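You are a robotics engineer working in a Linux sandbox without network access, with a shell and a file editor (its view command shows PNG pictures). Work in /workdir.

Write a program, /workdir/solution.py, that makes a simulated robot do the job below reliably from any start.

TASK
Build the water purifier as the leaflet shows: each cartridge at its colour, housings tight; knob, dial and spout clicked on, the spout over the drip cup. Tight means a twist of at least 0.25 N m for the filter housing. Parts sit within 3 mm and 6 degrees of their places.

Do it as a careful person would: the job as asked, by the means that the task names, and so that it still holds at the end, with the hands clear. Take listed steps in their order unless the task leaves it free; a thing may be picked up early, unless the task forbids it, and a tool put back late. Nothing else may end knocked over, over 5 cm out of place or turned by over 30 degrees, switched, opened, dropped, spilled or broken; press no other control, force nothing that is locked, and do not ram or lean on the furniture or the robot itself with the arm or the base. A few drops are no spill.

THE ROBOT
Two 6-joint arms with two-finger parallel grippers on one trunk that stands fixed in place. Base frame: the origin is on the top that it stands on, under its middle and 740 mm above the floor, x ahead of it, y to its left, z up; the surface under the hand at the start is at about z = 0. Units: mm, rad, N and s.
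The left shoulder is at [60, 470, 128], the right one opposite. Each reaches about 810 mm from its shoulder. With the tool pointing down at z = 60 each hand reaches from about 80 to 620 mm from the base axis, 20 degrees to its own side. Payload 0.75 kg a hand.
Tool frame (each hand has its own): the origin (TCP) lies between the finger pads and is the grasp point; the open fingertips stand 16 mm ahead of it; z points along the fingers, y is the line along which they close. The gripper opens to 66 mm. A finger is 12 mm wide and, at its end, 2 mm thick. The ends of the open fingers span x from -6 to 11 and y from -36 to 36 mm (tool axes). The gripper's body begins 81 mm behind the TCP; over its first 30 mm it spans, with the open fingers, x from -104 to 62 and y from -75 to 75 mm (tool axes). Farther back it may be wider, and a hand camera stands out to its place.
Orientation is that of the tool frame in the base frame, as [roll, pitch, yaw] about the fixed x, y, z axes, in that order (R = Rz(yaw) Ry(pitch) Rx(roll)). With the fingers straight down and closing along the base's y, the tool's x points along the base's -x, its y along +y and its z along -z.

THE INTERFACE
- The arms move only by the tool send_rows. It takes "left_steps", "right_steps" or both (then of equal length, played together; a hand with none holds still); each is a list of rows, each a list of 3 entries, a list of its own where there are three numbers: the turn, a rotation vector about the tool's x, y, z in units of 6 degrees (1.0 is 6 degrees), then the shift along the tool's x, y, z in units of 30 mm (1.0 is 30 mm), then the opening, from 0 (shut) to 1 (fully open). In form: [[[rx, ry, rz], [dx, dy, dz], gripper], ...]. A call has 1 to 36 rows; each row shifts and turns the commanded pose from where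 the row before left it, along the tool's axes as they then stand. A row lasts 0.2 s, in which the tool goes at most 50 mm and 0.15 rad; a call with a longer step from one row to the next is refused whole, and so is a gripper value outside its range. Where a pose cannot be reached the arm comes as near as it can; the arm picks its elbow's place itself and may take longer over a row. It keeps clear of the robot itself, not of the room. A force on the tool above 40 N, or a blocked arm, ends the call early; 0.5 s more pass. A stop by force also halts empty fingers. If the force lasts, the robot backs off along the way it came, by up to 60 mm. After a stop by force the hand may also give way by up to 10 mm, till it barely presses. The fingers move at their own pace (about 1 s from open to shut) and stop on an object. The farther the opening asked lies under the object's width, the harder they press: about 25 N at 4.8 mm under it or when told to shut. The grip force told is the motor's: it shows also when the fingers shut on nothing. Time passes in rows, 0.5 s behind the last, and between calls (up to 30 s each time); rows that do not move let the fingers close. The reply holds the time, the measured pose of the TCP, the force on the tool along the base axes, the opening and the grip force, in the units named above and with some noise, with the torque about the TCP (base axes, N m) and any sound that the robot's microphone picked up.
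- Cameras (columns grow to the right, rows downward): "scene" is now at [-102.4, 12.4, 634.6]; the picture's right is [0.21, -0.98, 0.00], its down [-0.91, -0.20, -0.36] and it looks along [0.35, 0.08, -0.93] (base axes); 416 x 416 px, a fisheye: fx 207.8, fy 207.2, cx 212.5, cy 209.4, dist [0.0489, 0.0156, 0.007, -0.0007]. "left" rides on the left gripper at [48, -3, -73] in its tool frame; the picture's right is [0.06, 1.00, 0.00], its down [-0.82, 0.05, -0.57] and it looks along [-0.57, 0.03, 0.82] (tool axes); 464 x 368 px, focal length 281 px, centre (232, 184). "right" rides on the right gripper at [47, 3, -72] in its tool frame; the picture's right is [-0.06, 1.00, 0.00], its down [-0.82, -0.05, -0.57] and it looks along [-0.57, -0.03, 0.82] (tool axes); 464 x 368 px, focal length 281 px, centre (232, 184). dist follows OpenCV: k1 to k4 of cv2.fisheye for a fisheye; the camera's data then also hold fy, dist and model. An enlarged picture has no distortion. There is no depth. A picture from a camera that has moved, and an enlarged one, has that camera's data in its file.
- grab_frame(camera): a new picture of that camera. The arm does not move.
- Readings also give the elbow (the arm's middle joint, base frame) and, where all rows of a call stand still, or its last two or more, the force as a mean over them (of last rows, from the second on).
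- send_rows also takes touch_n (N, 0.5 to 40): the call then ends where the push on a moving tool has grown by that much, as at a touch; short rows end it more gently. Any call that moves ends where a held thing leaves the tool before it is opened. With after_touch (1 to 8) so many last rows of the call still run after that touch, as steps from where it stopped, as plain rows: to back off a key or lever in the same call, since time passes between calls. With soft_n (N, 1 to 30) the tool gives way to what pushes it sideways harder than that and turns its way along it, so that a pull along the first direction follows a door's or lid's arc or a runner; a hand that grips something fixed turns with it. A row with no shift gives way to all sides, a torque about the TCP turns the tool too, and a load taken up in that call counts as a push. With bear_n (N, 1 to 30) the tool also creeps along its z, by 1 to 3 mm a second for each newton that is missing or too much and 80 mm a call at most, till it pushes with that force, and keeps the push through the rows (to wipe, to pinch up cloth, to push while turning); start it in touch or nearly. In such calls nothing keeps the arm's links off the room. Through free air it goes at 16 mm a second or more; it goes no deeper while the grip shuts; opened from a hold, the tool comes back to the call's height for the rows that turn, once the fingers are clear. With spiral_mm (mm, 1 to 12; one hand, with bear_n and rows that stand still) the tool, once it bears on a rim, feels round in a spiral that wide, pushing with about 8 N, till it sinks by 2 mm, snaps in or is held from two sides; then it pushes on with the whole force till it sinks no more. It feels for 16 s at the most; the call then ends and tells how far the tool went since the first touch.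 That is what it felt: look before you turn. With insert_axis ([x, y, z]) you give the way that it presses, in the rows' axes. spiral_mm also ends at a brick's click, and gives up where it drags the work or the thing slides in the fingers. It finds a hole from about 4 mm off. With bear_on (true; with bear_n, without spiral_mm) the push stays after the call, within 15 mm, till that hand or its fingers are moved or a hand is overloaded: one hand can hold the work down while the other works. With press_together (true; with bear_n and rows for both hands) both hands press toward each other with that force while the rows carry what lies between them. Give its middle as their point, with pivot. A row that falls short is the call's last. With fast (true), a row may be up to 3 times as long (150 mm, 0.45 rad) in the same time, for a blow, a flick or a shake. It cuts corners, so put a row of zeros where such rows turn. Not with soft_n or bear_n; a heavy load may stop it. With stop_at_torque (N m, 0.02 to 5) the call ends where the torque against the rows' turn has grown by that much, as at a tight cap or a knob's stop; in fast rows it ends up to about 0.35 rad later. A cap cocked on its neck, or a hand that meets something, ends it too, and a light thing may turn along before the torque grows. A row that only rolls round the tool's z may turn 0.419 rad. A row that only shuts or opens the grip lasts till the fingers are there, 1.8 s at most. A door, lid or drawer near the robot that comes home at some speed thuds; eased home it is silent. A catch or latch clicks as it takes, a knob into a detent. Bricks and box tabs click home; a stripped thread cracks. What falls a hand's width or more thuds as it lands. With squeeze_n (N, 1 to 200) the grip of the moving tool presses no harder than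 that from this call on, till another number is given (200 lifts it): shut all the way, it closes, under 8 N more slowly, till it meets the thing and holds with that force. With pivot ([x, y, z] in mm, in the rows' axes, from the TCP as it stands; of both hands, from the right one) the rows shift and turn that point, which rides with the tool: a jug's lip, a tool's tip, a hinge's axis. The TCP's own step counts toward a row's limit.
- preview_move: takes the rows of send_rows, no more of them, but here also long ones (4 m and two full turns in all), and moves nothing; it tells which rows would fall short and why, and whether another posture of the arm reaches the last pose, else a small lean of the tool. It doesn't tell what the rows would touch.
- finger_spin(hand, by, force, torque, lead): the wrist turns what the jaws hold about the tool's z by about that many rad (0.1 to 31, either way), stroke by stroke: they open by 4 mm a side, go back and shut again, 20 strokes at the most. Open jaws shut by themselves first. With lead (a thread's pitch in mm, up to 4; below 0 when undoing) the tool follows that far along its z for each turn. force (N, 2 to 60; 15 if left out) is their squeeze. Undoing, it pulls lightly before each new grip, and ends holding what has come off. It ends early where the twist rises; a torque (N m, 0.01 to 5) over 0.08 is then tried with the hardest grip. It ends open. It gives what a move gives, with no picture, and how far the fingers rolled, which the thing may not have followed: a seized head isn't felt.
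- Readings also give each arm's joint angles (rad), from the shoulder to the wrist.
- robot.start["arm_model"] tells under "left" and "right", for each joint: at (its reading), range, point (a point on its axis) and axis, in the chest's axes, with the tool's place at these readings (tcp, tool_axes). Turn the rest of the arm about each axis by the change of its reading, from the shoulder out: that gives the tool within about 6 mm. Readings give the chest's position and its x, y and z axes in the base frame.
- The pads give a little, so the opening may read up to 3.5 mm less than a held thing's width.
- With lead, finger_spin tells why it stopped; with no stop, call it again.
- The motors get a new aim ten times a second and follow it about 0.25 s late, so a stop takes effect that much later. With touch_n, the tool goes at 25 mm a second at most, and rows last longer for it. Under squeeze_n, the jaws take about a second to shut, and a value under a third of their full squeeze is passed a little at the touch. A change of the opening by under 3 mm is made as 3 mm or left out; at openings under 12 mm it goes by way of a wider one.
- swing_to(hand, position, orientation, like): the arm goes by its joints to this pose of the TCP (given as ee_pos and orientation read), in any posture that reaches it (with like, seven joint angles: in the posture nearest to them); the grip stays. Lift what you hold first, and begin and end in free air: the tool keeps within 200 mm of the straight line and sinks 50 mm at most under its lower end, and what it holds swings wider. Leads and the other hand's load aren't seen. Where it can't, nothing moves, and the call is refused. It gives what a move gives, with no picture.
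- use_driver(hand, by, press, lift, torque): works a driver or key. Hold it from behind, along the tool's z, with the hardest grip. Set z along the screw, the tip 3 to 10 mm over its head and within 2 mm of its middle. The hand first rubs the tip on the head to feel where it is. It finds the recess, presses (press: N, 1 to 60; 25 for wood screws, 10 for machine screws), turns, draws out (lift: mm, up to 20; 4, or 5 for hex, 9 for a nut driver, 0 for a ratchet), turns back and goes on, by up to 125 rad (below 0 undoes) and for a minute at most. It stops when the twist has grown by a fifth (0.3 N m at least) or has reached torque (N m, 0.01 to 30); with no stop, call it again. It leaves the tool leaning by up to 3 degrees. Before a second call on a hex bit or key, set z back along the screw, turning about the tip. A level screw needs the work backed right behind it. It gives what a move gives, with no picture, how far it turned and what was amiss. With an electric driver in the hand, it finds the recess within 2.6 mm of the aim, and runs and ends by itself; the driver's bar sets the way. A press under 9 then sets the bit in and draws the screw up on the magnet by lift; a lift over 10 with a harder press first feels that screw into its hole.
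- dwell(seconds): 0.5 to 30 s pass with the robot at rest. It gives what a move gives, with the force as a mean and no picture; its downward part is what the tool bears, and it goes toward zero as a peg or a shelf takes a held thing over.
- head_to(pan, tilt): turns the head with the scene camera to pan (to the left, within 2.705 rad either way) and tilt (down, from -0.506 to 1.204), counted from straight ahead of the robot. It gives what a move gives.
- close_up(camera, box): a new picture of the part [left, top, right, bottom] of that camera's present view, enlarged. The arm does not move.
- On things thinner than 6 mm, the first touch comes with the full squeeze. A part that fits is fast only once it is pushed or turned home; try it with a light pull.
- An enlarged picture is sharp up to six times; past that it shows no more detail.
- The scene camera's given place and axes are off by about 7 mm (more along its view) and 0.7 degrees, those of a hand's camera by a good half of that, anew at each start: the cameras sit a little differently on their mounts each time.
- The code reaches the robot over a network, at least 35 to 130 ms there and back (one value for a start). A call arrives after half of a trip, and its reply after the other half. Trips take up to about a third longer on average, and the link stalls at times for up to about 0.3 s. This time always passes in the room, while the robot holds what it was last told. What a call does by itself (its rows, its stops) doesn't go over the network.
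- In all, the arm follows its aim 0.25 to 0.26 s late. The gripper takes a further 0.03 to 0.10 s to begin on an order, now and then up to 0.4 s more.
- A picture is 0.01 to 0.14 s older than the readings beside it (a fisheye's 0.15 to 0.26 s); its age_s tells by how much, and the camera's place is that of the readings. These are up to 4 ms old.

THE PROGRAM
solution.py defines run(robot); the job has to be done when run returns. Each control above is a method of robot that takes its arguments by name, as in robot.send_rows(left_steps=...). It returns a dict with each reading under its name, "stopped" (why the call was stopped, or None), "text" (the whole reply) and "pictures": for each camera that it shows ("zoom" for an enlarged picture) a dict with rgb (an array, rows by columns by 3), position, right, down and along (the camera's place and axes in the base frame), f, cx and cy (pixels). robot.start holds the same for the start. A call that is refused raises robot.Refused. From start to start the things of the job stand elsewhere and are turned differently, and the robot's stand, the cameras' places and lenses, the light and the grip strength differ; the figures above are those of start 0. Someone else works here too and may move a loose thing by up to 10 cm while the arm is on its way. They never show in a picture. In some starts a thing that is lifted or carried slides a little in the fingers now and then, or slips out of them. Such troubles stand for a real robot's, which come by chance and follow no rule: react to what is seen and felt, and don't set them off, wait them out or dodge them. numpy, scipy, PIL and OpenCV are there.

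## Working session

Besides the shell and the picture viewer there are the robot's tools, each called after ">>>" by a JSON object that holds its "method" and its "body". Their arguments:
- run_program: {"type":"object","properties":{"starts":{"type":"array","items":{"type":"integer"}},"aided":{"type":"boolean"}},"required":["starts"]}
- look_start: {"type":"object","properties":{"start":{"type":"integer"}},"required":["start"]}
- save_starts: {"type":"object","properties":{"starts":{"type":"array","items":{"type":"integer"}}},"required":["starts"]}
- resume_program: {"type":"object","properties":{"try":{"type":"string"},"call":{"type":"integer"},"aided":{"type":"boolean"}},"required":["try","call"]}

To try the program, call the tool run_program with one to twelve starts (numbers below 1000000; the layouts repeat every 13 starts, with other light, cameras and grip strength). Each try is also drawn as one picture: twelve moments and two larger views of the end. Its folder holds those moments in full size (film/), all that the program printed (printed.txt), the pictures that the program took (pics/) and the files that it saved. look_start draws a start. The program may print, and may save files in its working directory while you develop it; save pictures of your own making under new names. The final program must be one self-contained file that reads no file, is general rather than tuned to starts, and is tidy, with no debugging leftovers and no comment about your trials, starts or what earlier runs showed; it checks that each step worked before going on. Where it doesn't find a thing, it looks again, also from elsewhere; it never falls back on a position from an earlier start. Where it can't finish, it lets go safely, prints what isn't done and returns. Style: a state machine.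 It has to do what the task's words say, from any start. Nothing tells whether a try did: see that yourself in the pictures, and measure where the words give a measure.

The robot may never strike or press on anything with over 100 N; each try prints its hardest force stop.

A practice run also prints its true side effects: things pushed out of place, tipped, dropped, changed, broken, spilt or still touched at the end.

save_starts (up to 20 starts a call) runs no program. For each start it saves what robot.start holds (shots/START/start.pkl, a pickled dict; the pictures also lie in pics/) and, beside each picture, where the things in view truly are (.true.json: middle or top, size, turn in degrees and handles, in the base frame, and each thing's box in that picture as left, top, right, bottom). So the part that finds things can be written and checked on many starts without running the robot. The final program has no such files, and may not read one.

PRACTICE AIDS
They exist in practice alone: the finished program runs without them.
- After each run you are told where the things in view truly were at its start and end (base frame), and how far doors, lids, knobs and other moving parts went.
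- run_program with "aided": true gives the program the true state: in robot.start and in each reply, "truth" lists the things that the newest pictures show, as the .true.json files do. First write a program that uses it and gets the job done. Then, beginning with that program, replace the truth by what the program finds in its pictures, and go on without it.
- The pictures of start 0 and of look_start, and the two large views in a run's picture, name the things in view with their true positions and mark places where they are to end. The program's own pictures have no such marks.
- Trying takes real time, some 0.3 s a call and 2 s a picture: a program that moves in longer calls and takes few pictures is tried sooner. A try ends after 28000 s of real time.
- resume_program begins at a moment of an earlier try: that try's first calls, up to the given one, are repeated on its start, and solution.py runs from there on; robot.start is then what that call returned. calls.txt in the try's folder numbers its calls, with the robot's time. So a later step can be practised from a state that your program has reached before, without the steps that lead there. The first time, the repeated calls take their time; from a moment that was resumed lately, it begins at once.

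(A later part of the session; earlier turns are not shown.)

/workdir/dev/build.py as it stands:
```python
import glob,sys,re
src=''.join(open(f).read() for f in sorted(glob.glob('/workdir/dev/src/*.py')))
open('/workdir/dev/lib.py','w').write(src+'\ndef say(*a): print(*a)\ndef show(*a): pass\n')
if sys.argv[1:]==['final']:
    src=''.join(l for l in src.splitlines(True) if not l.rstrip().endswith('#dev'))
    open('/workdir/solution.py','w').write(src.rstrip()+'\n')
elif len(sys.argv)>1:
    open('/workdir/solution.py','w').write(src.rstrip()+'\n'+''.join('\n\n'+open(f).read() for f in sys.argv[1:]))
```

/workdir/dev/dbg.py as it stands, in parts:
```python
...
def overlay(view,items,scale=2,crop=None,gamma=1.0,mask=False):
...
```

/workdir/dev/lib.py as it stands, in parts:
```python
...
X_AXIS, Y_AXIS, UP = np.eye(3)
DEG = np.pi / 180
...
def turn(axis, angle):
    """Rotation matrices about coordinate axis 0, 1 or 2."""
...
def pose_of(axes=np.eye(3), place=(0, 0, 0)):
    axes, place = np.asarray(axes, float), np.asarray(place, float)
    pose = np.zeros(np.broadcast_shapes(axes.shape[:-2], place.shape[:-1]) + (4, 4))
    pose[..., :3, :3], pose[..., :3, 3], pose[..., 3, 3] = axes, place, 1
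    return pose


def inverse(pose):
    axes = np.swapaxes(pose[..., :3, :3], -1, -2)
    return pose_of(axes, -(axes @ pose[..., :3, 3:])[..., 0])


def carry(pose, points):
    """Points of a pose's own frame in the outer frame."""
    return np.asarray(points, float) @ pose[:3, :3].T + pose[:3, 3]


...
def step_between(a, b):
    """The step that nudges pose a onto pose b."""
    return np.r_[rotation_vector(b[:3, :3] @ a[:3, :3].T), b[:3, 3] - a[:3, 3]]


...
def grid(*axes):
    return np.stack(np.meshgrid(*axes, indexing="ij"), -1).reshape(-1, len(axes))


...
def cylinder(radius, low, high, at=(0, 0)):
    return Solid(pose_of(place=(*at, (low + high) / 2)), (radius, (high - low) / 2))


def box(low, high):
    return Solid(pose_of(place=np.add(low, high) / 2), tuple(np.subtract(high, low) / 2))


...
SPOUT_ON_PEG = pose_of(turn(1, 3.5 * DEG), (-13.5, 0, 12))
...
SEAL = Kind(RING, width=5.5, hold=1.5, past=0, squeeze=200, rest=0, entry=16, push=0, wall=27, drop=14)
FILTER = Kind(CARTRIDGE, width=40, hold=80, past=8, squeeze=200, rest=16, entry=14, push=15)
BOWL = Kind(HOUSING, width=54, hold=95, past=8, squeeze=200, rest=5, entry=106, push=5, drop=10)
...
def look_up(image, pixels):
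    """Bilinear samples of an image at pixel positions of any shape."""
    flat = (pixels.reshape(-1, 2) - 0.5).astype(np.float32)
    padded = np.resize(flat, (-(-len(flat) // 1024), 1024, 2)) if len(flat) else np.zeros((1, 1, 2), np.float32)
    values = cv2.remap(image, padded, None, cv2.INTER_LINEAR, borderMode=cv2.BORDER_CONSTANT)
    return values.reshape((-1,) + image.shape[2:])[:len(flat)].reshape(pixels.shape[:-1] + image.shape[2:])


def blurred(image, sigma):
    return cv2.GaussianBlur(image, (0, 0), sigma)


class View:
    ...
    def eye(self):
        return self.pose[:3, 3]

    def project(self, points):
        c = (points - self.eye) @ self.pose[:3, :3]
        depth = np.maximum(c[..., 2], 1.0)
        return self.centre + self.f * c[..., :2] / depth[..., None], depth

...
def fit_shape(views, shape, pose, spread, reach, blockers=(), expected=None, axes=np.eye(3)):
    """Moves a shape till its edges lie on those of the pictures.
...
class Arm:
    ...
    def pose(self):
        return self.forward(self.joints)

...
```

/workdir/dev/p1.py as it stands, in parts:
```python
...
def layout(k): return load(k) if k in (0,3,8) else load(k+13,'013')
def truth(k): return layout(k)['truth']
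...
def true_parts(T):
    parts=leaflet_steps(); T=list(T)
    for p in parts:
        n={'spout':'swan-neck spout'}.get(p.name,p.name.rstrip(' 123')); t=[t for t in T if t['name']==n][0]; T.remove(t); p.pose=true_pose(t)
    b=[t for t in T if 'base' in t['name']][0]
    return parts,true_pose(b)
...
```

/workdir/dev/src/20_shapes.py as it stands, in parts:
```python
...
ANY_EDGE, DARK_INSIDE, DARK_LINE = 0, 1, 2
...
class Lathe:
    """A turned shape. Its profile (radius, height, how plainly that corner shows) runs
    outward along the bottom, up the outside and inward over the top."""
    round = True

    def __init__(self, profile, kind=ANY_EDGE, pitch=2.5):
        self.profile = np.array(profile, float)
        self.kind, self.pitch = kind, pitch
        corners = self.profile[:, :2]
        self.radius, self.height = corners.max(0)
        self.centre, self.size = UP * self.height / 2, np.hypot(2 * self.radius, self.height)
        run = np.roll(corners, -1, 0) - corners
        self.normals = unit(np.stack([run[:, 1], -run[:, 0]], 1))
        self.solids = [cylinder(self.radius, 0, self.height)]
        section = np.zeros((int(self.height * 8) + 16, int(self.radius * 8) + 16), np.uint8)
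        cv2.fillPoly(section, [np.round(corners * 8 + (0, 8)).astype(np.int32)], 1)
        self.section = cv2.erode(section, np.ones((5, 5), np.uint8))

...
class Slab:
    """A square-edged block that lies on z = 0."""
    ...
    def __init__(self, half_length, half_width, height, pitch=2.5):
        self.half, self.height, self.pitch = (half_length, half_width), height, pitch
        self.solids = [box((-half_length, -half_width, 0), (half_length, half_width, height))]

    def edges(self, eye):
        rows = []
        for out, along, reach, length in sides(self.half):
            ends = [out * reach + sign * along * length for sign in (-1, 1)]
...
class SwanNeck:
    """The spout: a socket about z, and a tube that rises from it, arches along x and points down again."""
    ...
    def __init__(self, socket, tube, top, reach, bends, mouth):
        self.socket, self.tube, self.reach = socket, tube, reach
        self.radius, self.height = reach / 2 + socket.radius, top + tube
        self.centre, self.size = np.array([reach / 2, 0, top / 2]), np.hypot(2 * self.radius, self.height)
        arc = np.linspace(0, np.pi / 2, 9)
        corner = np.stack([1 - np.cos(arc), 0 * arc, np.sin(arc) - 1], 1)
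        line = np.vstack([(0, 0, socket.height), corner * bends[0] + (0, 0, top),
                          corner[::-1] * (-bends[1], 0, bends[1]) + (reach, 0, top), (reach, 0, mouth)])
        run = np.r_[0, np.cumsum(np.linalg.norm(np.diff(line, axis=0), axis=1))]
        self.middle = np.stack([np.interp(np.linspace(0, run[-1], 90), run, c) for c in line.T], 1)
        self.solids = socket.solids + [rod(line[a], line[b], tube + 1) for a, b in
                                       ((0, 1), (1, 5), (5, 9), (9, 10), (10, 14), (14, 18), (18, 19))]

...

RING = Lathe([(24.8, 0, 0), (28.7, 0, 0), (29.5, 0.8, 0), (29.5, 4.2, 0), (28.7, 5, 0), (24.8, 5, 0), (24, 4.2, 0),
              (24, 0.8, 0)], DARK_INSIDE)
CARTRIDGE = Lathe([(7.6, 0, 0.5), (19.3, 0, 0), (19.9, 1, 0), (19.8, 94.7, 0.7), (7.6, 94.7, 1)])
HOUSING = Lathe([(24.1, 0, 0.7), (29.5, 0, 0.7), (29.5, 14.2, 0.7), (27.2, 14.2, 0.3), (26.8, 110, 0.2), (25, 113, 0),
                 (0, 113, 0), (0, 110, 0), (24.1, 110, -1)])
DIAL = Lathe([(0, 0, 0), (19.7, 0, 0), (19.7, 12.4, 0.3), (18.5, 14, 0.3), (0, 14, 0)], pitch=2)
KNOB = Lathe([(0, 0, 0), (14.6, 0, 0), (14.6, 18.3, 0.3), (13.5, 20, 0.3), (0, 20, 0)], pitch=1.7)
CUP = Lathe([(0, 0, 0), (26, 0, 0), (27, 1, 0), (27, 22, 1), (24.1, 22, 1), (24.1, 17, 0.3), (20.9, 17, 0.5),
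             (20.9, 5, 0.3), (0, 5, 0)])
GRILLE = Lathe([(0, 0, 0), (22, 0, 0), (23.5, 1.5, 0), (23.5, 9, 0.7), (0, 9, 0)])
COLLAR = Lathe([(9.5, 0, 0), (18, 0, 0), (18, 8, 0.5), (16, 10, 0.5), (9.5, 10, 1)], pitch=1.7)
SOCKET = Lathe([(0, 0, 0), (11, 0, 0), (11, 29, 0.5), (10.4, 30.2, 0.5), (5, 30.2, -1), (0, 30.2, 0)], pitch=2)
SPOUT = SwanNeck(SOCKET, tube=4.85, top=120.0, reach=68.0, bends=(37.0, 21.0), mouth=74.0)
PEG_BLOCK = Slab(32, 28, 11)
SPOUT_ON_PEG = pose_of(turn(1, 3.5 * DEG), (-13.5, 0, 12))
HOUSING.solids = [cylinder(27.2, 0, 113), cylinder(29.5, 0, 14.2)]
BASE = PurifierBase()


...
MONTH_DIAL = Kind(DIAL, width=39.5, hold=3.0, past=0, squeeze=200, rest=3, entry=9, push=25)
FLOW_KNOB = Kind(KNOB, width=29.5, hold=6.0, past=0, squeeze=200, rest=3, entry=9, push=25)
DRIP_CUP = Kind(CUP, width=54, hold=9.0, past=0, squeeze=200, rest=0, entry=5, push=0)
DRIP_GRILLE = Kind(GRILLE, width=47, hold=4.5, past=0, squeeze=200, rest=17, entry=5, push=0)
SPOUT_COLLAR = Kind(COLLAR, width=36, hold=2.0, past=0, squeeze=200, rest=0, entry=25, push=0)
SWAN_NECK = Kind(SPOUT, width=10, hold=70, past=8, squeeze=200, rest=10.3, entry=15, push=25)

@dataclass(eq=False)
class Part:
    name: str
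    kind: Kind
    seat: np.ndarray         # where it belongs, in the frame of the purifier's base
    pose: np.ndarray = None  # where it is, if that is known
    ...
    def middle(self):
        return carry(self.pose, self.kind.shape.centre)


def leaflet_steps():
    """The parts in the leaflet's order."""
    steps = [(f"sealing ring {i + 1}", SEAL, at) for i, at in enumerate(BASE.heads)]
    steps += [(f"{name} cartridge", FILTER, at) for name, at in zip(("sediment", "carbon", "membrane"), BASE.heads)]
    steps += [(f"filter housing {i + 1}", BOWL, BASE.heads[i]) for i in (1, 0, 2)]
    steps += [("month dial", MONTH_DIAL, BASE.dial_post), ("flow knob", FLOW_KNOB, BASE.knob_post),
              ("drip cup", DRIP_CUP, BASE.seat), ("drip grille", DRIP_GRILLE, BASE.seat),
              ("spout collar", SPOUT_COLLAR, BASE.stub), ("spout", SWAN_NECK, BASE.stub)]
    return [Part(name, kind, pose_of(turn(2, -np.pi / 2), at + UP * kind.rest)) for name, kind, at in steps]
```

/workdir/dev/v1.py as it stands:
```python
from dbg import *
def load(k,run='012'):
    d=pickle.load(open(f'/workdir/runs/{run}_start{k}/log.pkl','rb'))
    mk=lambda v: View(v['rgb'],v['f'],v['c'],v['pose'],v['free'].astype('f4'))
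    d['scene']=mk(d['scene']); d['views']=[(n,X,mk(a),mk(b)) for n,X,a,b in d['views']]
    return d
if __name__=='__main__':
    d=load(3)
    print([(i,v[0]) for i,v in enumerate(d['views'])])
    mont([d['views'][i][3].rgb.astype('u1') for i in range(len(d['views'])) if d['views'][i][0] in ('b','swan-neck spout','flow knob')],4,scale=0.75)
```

View /tmp/a.jpg

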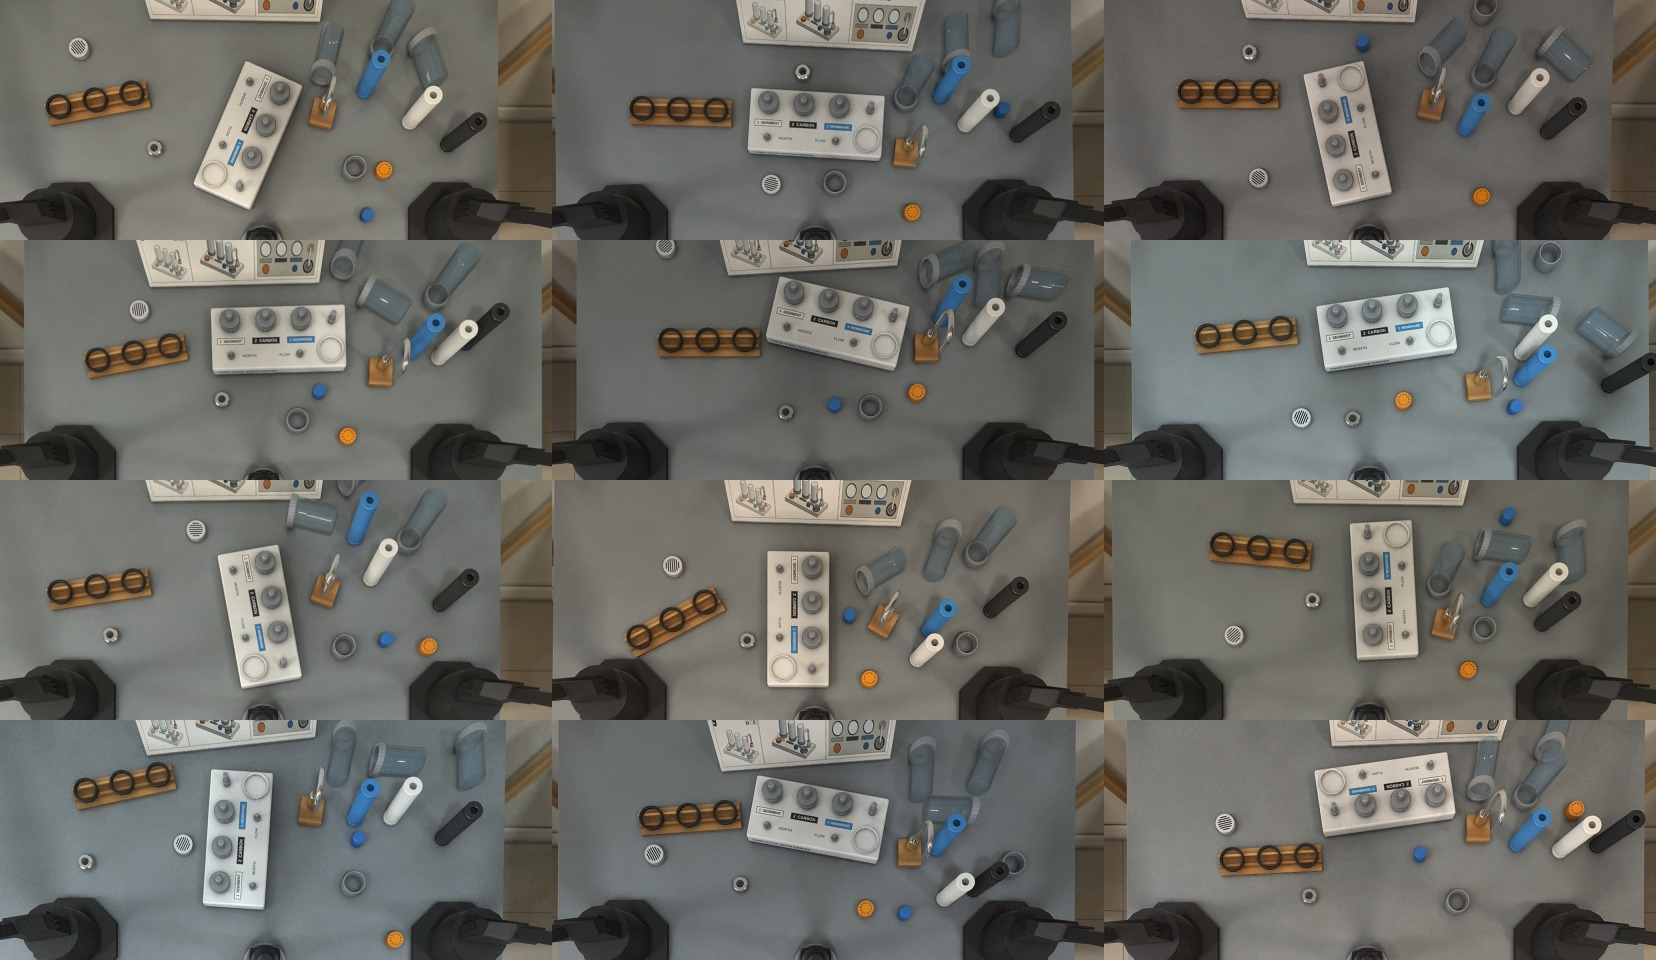

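```bash
cd /workdir/dev; python3 - <<'E'
from p1 import *
seen={}
for f in sorted(glob.glob('../shots/*/pics/*.true.json')+glob.glob('../start0/pics/*.true.json')):
    d=json.load(open(f)); d=d if isinstance(d,list) else d.get('things',d)
    for t in d:
        if any(w in t['name'] for w in('leaflet','board','peg')): seen.setdefault(t['name'],{})[f.split('/')[2]]={k:v for k,v in t.items() if k not in('name','box')}
for n,v in seen.items():
    print(n,len(v)); 
    for k in list(v)[:5]: print('  ',k,v[k])
E
ls ../shots; grep -n -i "leaflet" -r ../runs/01[23]*/printed.txt | head -3; cat ../shots/0/pics/000_scene.true.json | head -c 600
```

```text
peg block 2
   1 {'centre': [313.0, -234.0, 14.0], 'size': [56.0, 64.0, 28.0], 'yaw': -80.0, 'tilt': 0, 'foot_top_z': [0.0, 28.0]}
   2 {'centre': [233.0, -226.0, 14.0], 'size': [56.0, 64.0, 28.0], 'yaw': -97.0, 'tilt': 0, 'foot_top_z': [0.0, 28.0]}
0
1
10
11
12
2
3
4
5
6
7
8
9
{"time_s": 0.0, "things": [{"name": "purifier base", "centre": [273.0, 33.0, 28.0], "size": [324.0, 150.0, 56.0], "yaw": 156.0, "tilt": 0, "foot_top_z": [0.0, 56.0], "box": [183, 135, 270, 222]}, {"name": "sealing ring", "centre": [377.0, 315.0, 17.0], "size": [59.0, 59.0, 5.0], "yaw": -79.0, "tilt": 0, "foot_top_z": [14.0, 19.0], "box": [154, 133, 171, 146]}, {"name": "sediment cartridge", "centre": [318.0, -372.0, 48.0], "size": [40.0, 40.0, 95.0], "yaw": -26.0, "tilt": 0, "foot_top_z": [0.0, 95.0], "box": [329, 170, 353, 192]}, {"name": "sealing ring", "centre": [360.0, 403.0, 17.0], "size"
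```

```bash
cd /workdir/dev; grep -l -i leaflet -r ../runs/*/printed.txt ../runs/*/log.txt ../start*/ ../shots 2>/dev/null | head; python3 - <<'E'
from p1 import *
L=layout(4); v=L['scene']; cv2.imwrite('/tmp/b.jpg',v.rgb[:330,330:1050,::-1].clip(0,255).astype('u1'))
for k in range(13):
    v=layout(k)['scene']; g=v.rgb.min(2); bg=np.median(g[200:560,200:1200]); m=(g>bg*1.25).astype('u1'); m=cv2.morphologyEx(m,cv2.MORPH_CLOSE,np.ones((5,5)))
    n,lab,stt,_=cv2.connectedComponentsWithStats(m); i=[j for j in range(1,n) if stt[j,1]<3 and stt[j,4]>3000]
    print(k,[ (720-(stt[j,1]+stt[j,3]),660-stt[j,0],660-stt[j,0]-stt[j,2]) for j in i], v.eye.round())
E
ls ../start0/pics; ls ../runs/000* ../runs/001* | head -30
```

```text
0 [(np.int32(567), np.int32(325), np.int32(-160))] [-92. -11. 650.]
1 [(np.int32(573), np.int32(247), np.int32(-239))] [-86.  -5. 643.]
2 [(np.int32(492), np.int32(217), np.int32(-302))] [-80.  -1. 647.]
3 [(np.int32(565), np.int32(345), np.int32(-136))] [-92.   5. 660.]
4 [(np.int32(503), np.int32(349), np.int32(-167))] [-91.   8. 644.]
5 [(np.int32(532), np.int32(266), np.int32(-232))] [-87.  -2. 645.]
6 [(np.int32(552), np.int32(176), np.int32(-318))] [-81.  -1. 632.]
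7 [(np.int32(567), np.int32(325), np.int32(-160))] [-81.  -4. 643.]
8 [(np.int32(505), np.int32(249), np.int32(-263))] [-90.   1. 656.]
9 [(np.int32(557), np.int32(214), np.int32(-277))] [-83.   1. 633.]
10 [(np.int32(532), np.int32(355), np.int32(-141))] [-83.   6. 637.]
11 [(np.int32(491), np.int32(300), np.int32(-217)), (np.int32(542), np.int32(-650), np.int32(-720))] [-82.   0. 651.]
12 [(np.int32(555), np.int32(107), np.int32(-380))] [-90.   2. 645.]
000_left.json
000_left.png
000_right.json
000_right.png
000_scene.json
000_scene.pngls: cannot access '../runs/000*': No such file or directory
ls: cannot access '../runs/001*': No such file or directory
```

View /workdir/runs/027_start14/film/11_1333s.png

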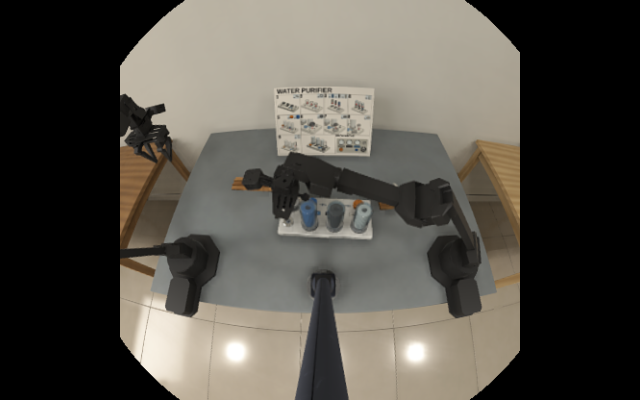

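```bash
cd /workdir/dev; cat > c1.py <<'E'
from p1 import *
def tones(view):
    small = np.log(cv2.resize(view.rgb, None, fx=1 / 8, fy=1 / 8, interpolation=cv2.INTER_AREA).clip(4))
    shown = cv2.resize(view.free, small.shape[1::-1], interpolation=cv2.INTER_AREA)[..., None]
    table = np.median(small[shown[..., 0] > 0.9], axis=0)
    for reach, width in ((30, 0.2), (16, 0.1), (9, 0.06), (6, 0.05)):
        off = small - table
        weight = shown * np.exp(-(off ** 2 + 8 * (off - off.mean(2, keepdims=True)) ** 2).mean(2, keepdims=True) / width ** 2)
        table = table + blurred(weight * off, reach) / (blurred(weight, reach)[..., None] + 0.01)
    tone = np.log(blurred(view.rgb, 1.0).clip(4)) - cv2.resize(table, view.rgb.shape[1::-1])
    return np.dstack([tone.mean(2), tone[..., 2] - tone[..., 0]]).astype(np.float32)
if __name__=='__main__':
  R={}
  for k in range(13):
    v=layout(k)['scene']; parts,B=true_parts(truth(k)); T=tones(v)
    if k in(5,6): cv2.imwrite('/tmp/t%d.png'%k,np.vstack([T[60:660,:,0]*200+128,T[60:660,:,1]*400+128]).clip(0,255)[::2,::2])
    for p in parts:
        s=p.kind.shape
        if not s.round:
            blk=p.pose@inverse(SPOUT_ON_PEG); pts={'block':carry(blk,grid(np.linspace(-28,28,6),np.linspace(-24,24,6),[11])),'tube':carry(p.pose,s.middle)}
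        else:
            g=grid(np.linspace(-1,1,9),np.linspace(-1,1,9)); g=g[np.hypot(*g.T)<.9]*s.radius
            if p.kind is SEAL: a=np.arange(30)*.21; pts={'top':carry(p.pose,np.c_[27*np.cos(a),27*np.sin(a),5+0*a])}
            elif p.kind is BOWL: pts={'body':carry(p.pose,grid([-12,0,12],[-12,0,12],np.linspace(40,100,6))),'nut':carry(p.pose,grid([0],[0],[4,7,10]))+UP*29}
            elif p.kind is FILTER: pts={'side':carry(p.pose,grid([-8,0,8],[-8,0,8],np.linspace(10,70,6))),'top':carry(p.pose,np.c_[g,0*g[:,0]+s.height][np.hypot(*g.T)>9])}
            else: pts={'top':carry(p.pose,np.c_[g,0*g[:,0]+s.height])}
        for n,P in pts.items():
            t=look_up(T,v.project(P)[0]); R.setdefault(p.name.rstrip(' 123')+' '+n,[]).append(np.r_[np.percentile(t[:,0],[15,50,85]),np.percentile(t[:,1],[15,50,85])])
    t=look_up(T,v.project(carry(B,grid(np.linspace(-150,150,20),[-68,68],[26])))[0]); R.setdefault('base',[]).append(np.r_[np.percentile(t[:,0],[15,50,85]),np.percentile(t[:,1],[15,50,85])])
  for n,r in R.items(): r=np.array(r); print('%-26s'%n,np.median(r,0),'median range',r[:,1].min().round(2),r[:,1].max().round(2),r[:,4].min().round(2),r[:,4].max().round(2))
  cv2.imwrite('/tmp/a.png',np.hstack([cv2.imread('/tmp/t%d.png'%k) for k in(5,6)]))
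E
python3 c1.py
```

```text
sealing ring top           [-1.08 -0.89 -0.32 -0.81 -0.41 -0.08] median range -1.15 -0.28 -0.77 -0.1
sediment cartridge side    [ 0.52  0.59  0.62 -0.07 -0.05 -0.04] median range 0.45 0.62 -0.11 0.01
sediment cartridge top     [ 0.43  0.68  0.7  -0.08 -0.08 -0.06] median range 0.11 0.72 -0.1 -0.05
carbon cartridge side      [-0.94 -0.85 -0.8  -0.01  0.02  0.02] median range -1.11 -0.77 -0.04 0.05
carbon cartridge top       [-0.91 -0.82 -0.62 -0.05 -0.03 -0.02] median range -0.93 -0.01 -0.05 -0.0
membrane cartridge side    [-0.13 -0.05 -0.01  0.97  1.    1.02] median range -0.16 0.03 0.94 1.04
membrane cartridge top     [-0.01  0.03  0.06  0.89  1.    1.04] median range -0.0 0.05 0.59 1.03
filter housing body        [-0.12 -0.06 -0.03  0.12  0.15  0.17] median range -0.14 -0.0 0.1 0.19
filter housing nut         [0.11 0.15 0.16 0.   0.01 0.01] median range -0.36 0.28 -0.02 0.22
month dial top             [-0.3  -0.16 -0.12 -1.91 -1.8  -1.38] median range -0.32 -0.04 -2.2 -1.43
flow knob top              [-0.19 -0.18 -0.16  0.78  1.1   1.14] median range -0.29 -0.17 1.03 1.19
drip cup top               [-0.53 -0.32 -0.19  0.    0.02  0.03] median range -0.49 -0.22 0.0 0.04
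drip grille top            [-0.16  0.18  0.44 -0.05 -0.03 -0.01] median range 0.04 0.28 -0.04 -0.01
spout collar top           [-0.71 -0.04  0.22 -0.09 -0.06 -0.01] median range -0.22 0.2 -0.12 -0.05
spout block                [-0.29 -0.18 -0.04 -0.91 -0.83 -0.39] median range -0.26 -0.14 -0.87 -0.52
spout tube                 [-0.16 -0.08  0.36 -0.18 -0.1  -0.  ] median range -0.16 0.28 -0.15 -0.04
base                       [ 0.36  0.52  0.57 -0.06 -0.06 -0.05] median range 0.2 0.57 -0.07 -0.03[ WARN:0@0.826] global loadsave.cpp:1063 imwrite_ Unsupported depth image for selected encoder is fallbacked to CV_8U.
```

View /tmp/a.png

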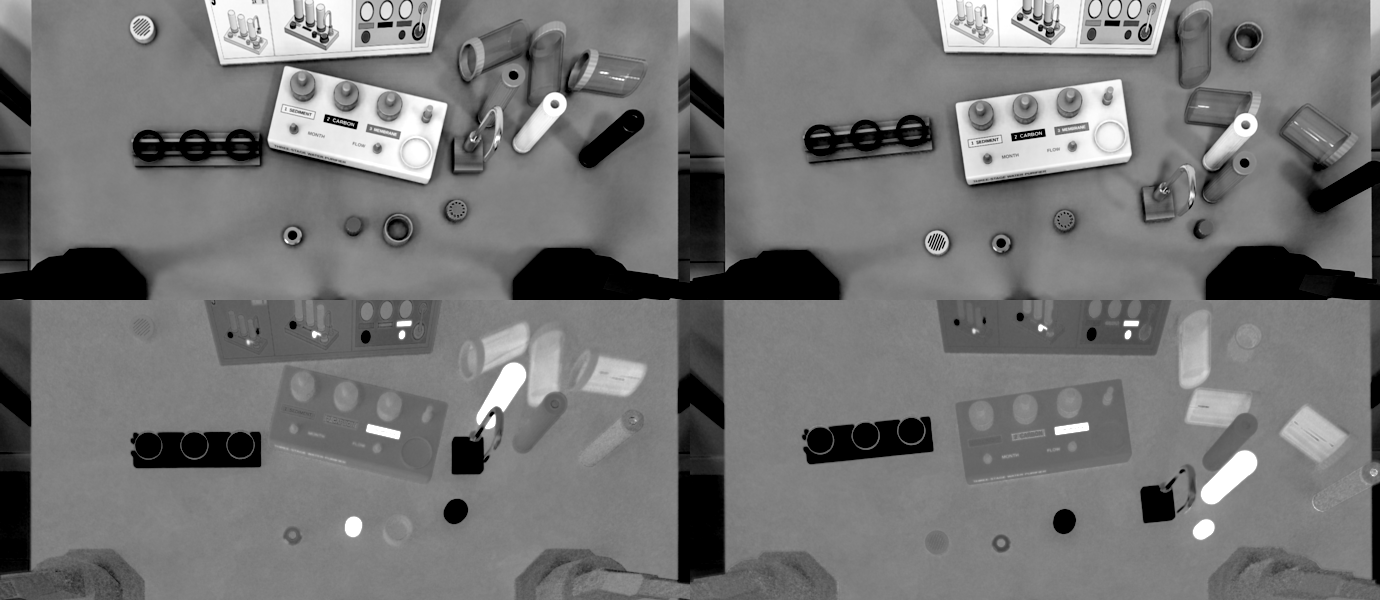

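```bash
cd /workdir/dev; cp -r src src_v1; python3 - <<'E'
p='src/20_shapes.py'; s=open(p).read()
s=s.replace("""    outward along the bottom, up the outside and inward over the top.\"\"\"
    round = True

    def __init__(self, profile, kind=ANY_EDGE, pitch=2.5):
""","""    outward along the bottom, up the outside and inward over the top. Its colour is
    sampled on a cylinder within it (radius, lowest and highest point).\"\"\"
    round = True

    def __init__(self, profile, kind=ANY_EDGE, pitch=2.5, within=(0, 0, 0)):
""")
s=s.replace("""        self.solids = [cylinder(self.radius, 0, self.height)]
        section""","""        self.solids = [cylinder(self.radius, 0, self.height)]
        angles = np.arange(34) * 2.4
        self.samples = np.c_[within[0] * np.cos(angles), within[0] * np.sin(angles), np.linspace(*within[1:], 34)]
        section""")
s=s.replace("""        self.solids = [box((-half_length, -half_width, 0), (half_length, half_width, height))]
""","""        self.solids = [box((-half_length, -half_width, 0), (half_length, half_width, height))]
        self.centre, self.radius = UP * height / 2, half_width
        self.samples = grid(np.linspace(4 - half_length, half_length - 4, 9),
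                            np.linspace(4 - half_width, half_width - 4, 4), [height])
""")
s=s.replace("""        self.solids = socket.solids + [rod""","""        self.samples = np.vstack([socket.samples[::4], self.middle[::3]])
        self.solids = socket.solids + [rod""")
a=s.index("RING = Lathe("); b=s.index("HOUSING.solids =")
s=s[:a]+'''RING = Lathe([(24.8, 0, 0), (28.7, 0, 0), (29.5, 0.8, 0), (29.5, 4.2, 0), (28.7, 5, 0), (24.8, 5, 0), (24, 4.2, 0),
              (24, 0.8, 0)], DARK_INSIDE, within=(26.8, 2.5, 2.5))
CARTRIDGE = Lathe([(7.6, 0, 0.5), (19.3, 0, 0), (19.9, 1, 0), (19.8, 94.7, 0.7), (7.6, 94.7, 1)], within=(15, 4, 91))
HOUSING = Lathe([(24.1, 0, 0.7), (29.5, 0, 0.7), (29.5, 14.2, 0.7), (27.2, 14.2, 0.3), (26.8, 110, 0.2), (25, 113, 0),
                 (0, 113, 0), (0, 110, 0), (24.1, 110, -1)], within=(20, 35, 106))
DIAL = Lathe([(0, 0, 0), (19.7, 0, 0), (19.7, 12.4, 0.3), (18.5, 14, 0.3), (0, 14, 0)], pitch=2, within=(16, 4, 12))
KNOB = Lathe([(0, 0, 0), (14.6, 0, 0), (14.6, 18.3, 0.3), (13.5, 20, 0.3), (0, 20, 0)], pitch=1.7, within=(11, 4, 17))
CUP = Lathe([(0, 0, 0), (26, 0, 0), (27, 1, 0), (27, 22, 1), (24.1, 22, 1), (24.1, 17, 0.3), (20.9, 17, 0.5),
             (20.9, 5, 0.3), (0, 5, 0)], within=(21, 3, 14))
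GRILLE = Lathe([(0, 0, 0), (22, 0, 0), (23.5, 1.5, 0), (23.5, 9, 0.7), (0, 9, 0)], within=(20.5, 7, 9))
COLLAR = Lathe([(9.5, 0, 0), (18, 0, 0), (18, 8, 0.5), (16, 10, 0.5), (9.5, 10, 1)], pitch=1.7, within=(13.5, 8, 10))
SOCKET = Lathe([(0, 0, 0), (11, 0, 0), (11, 29, 0.5), (10.4, 30.2, 0.5), (5, 30.2, -1), (0, 30.2, 0)], pitch=2,
               within=(7, 4, 27))
SPOUT = SwanNeck(SOCKET, tube=4.85, top=120.0, reach=68.0, bends=(37.0, 21.0), mouth=74.0)
RING_BOARD = Slab(125, 32, 8, pitch=5)
PEG_BLOCK = Slab(32, 28, 11)
SPOUT_ON_PEG = pose_of(turn(1, 3.5 * DEG), (-13.5, 0, 12))
'''+s[b:]
s=s.replace('''@dataclass(eq=False)
class Part:
    name: str
    kind: Kind
''','''# Colours, as the ranges of lightness and of blueness against the table.
WHITE = (0.33, 2.0), (-0.25, 0.12)
PALE = (0.1, 2.0), (-0.2, 0.1)
GREY = (-0.9, -0.1), (-0.08, 0.12)
BLACK = (-4.0, -0.55), (-0.8, 0.25)
BLUE = (-0.8, 0.5), (0.6, 3.0)
CLEAR = (-0.45, 0.25), (0.08, 0.45)
ORANGE = (-0.8, 0.5), (-4.0, -1.25)
WOOD = (-0.9, 0.3), (-1.25, -0.45)
CHROME = (-1.5, 2.0), (-0.45, -0.025)


@dataclass(eq=False)
class Part:
    name: str
    kind: Kind
    colour: tuple
''')
a=s.index("def leaflet_steps")
s=s[:a]+'''def leaflet_steps():
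    """The parts in the leaflet's order."""
    steps = [(f"sealing ring {i + 1}", SEAL, BLACK, at) for i, at in enumerate(BASE.heads)]
    steps += [(f"{name} cartridge", FILTER, colour, at)
              for name, colour, at in zip(("sediment", "carbon", "membrane"), (WHITE, BLACK, BLUE), BASE.heads)]
    steps += [(f"filter housing {i + 1}", BOWL, CLEAR, BASE.heads[i]) for i in (1, 0, 2)]
    steps += [("month dial", MONTH_DIAL, ORANGE, BASE.dial_post), ("flow knob", FLOW_KNOB, BLUE, BASE.knob_post),
              ("drip cup", DRIP_CUP, GREY, BASE.seat), ("drip grille", DRIP_GRILLE, PALE, BASE.seat),
              ("spout collar", SPOUT_COLLAR, CHROME, BASE.stub), ("spout", SWAN_NECK, CHROME, BASE.stub)]
    return [Part(name, kind, colour, pose_of(turn(2, -92 * DEG), at + UP * kind.rest))
            for name, kind, colour, at in steps]


'''
open(p,'w').write(s)
E
python3 build.py; python3 - <<'E'
from c1 import *
ims=[]
for k in (0,4,8):
    v=layout(k)['scene']; parts,B=true_parts(truth(k)); t=[t for t in truth(k) if 'ring' in t['name']][1]
    P=pose_of(turn(2,t['yaw']*DEG+np.pi/2),(*t['centre'][:2],0)); P=pose_of(turn(2,np.arctan2(*(parts[2].pose-parts[0].pose)[1::-1,3])),P[:3,3])
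    f=fit_shape([v],RING_BOARD,P,[.003,.003,.05,5,5,1],4); print(f.found,step_between(P,f.pose))
    ims.append(overlay(v,[(RING_BOARD,f.pose)],2,crop=600)[170:430])
    P=parts[-1].pose@inverse(SPOUT_ON_PEG); ims[-1]=np.hstack([ims[-1],overlay(v,[(PEG_BLOCK,P)],3,crop=260)])
cv2.imwrite('/tmp/a.png',np.vstack(ims)[...,::-1])
E
```

```text
0.6098501116005105 [-0.    0.   -0.01 -2.03  3.59 -0.79]
0.4525163738971184 [-0.   -0.   -0.   -5.59  3.12 -0.6 ]
0.7256885800150825 [ 0.   -0.   -0.02  1.48  2.05  0.2 ]
```

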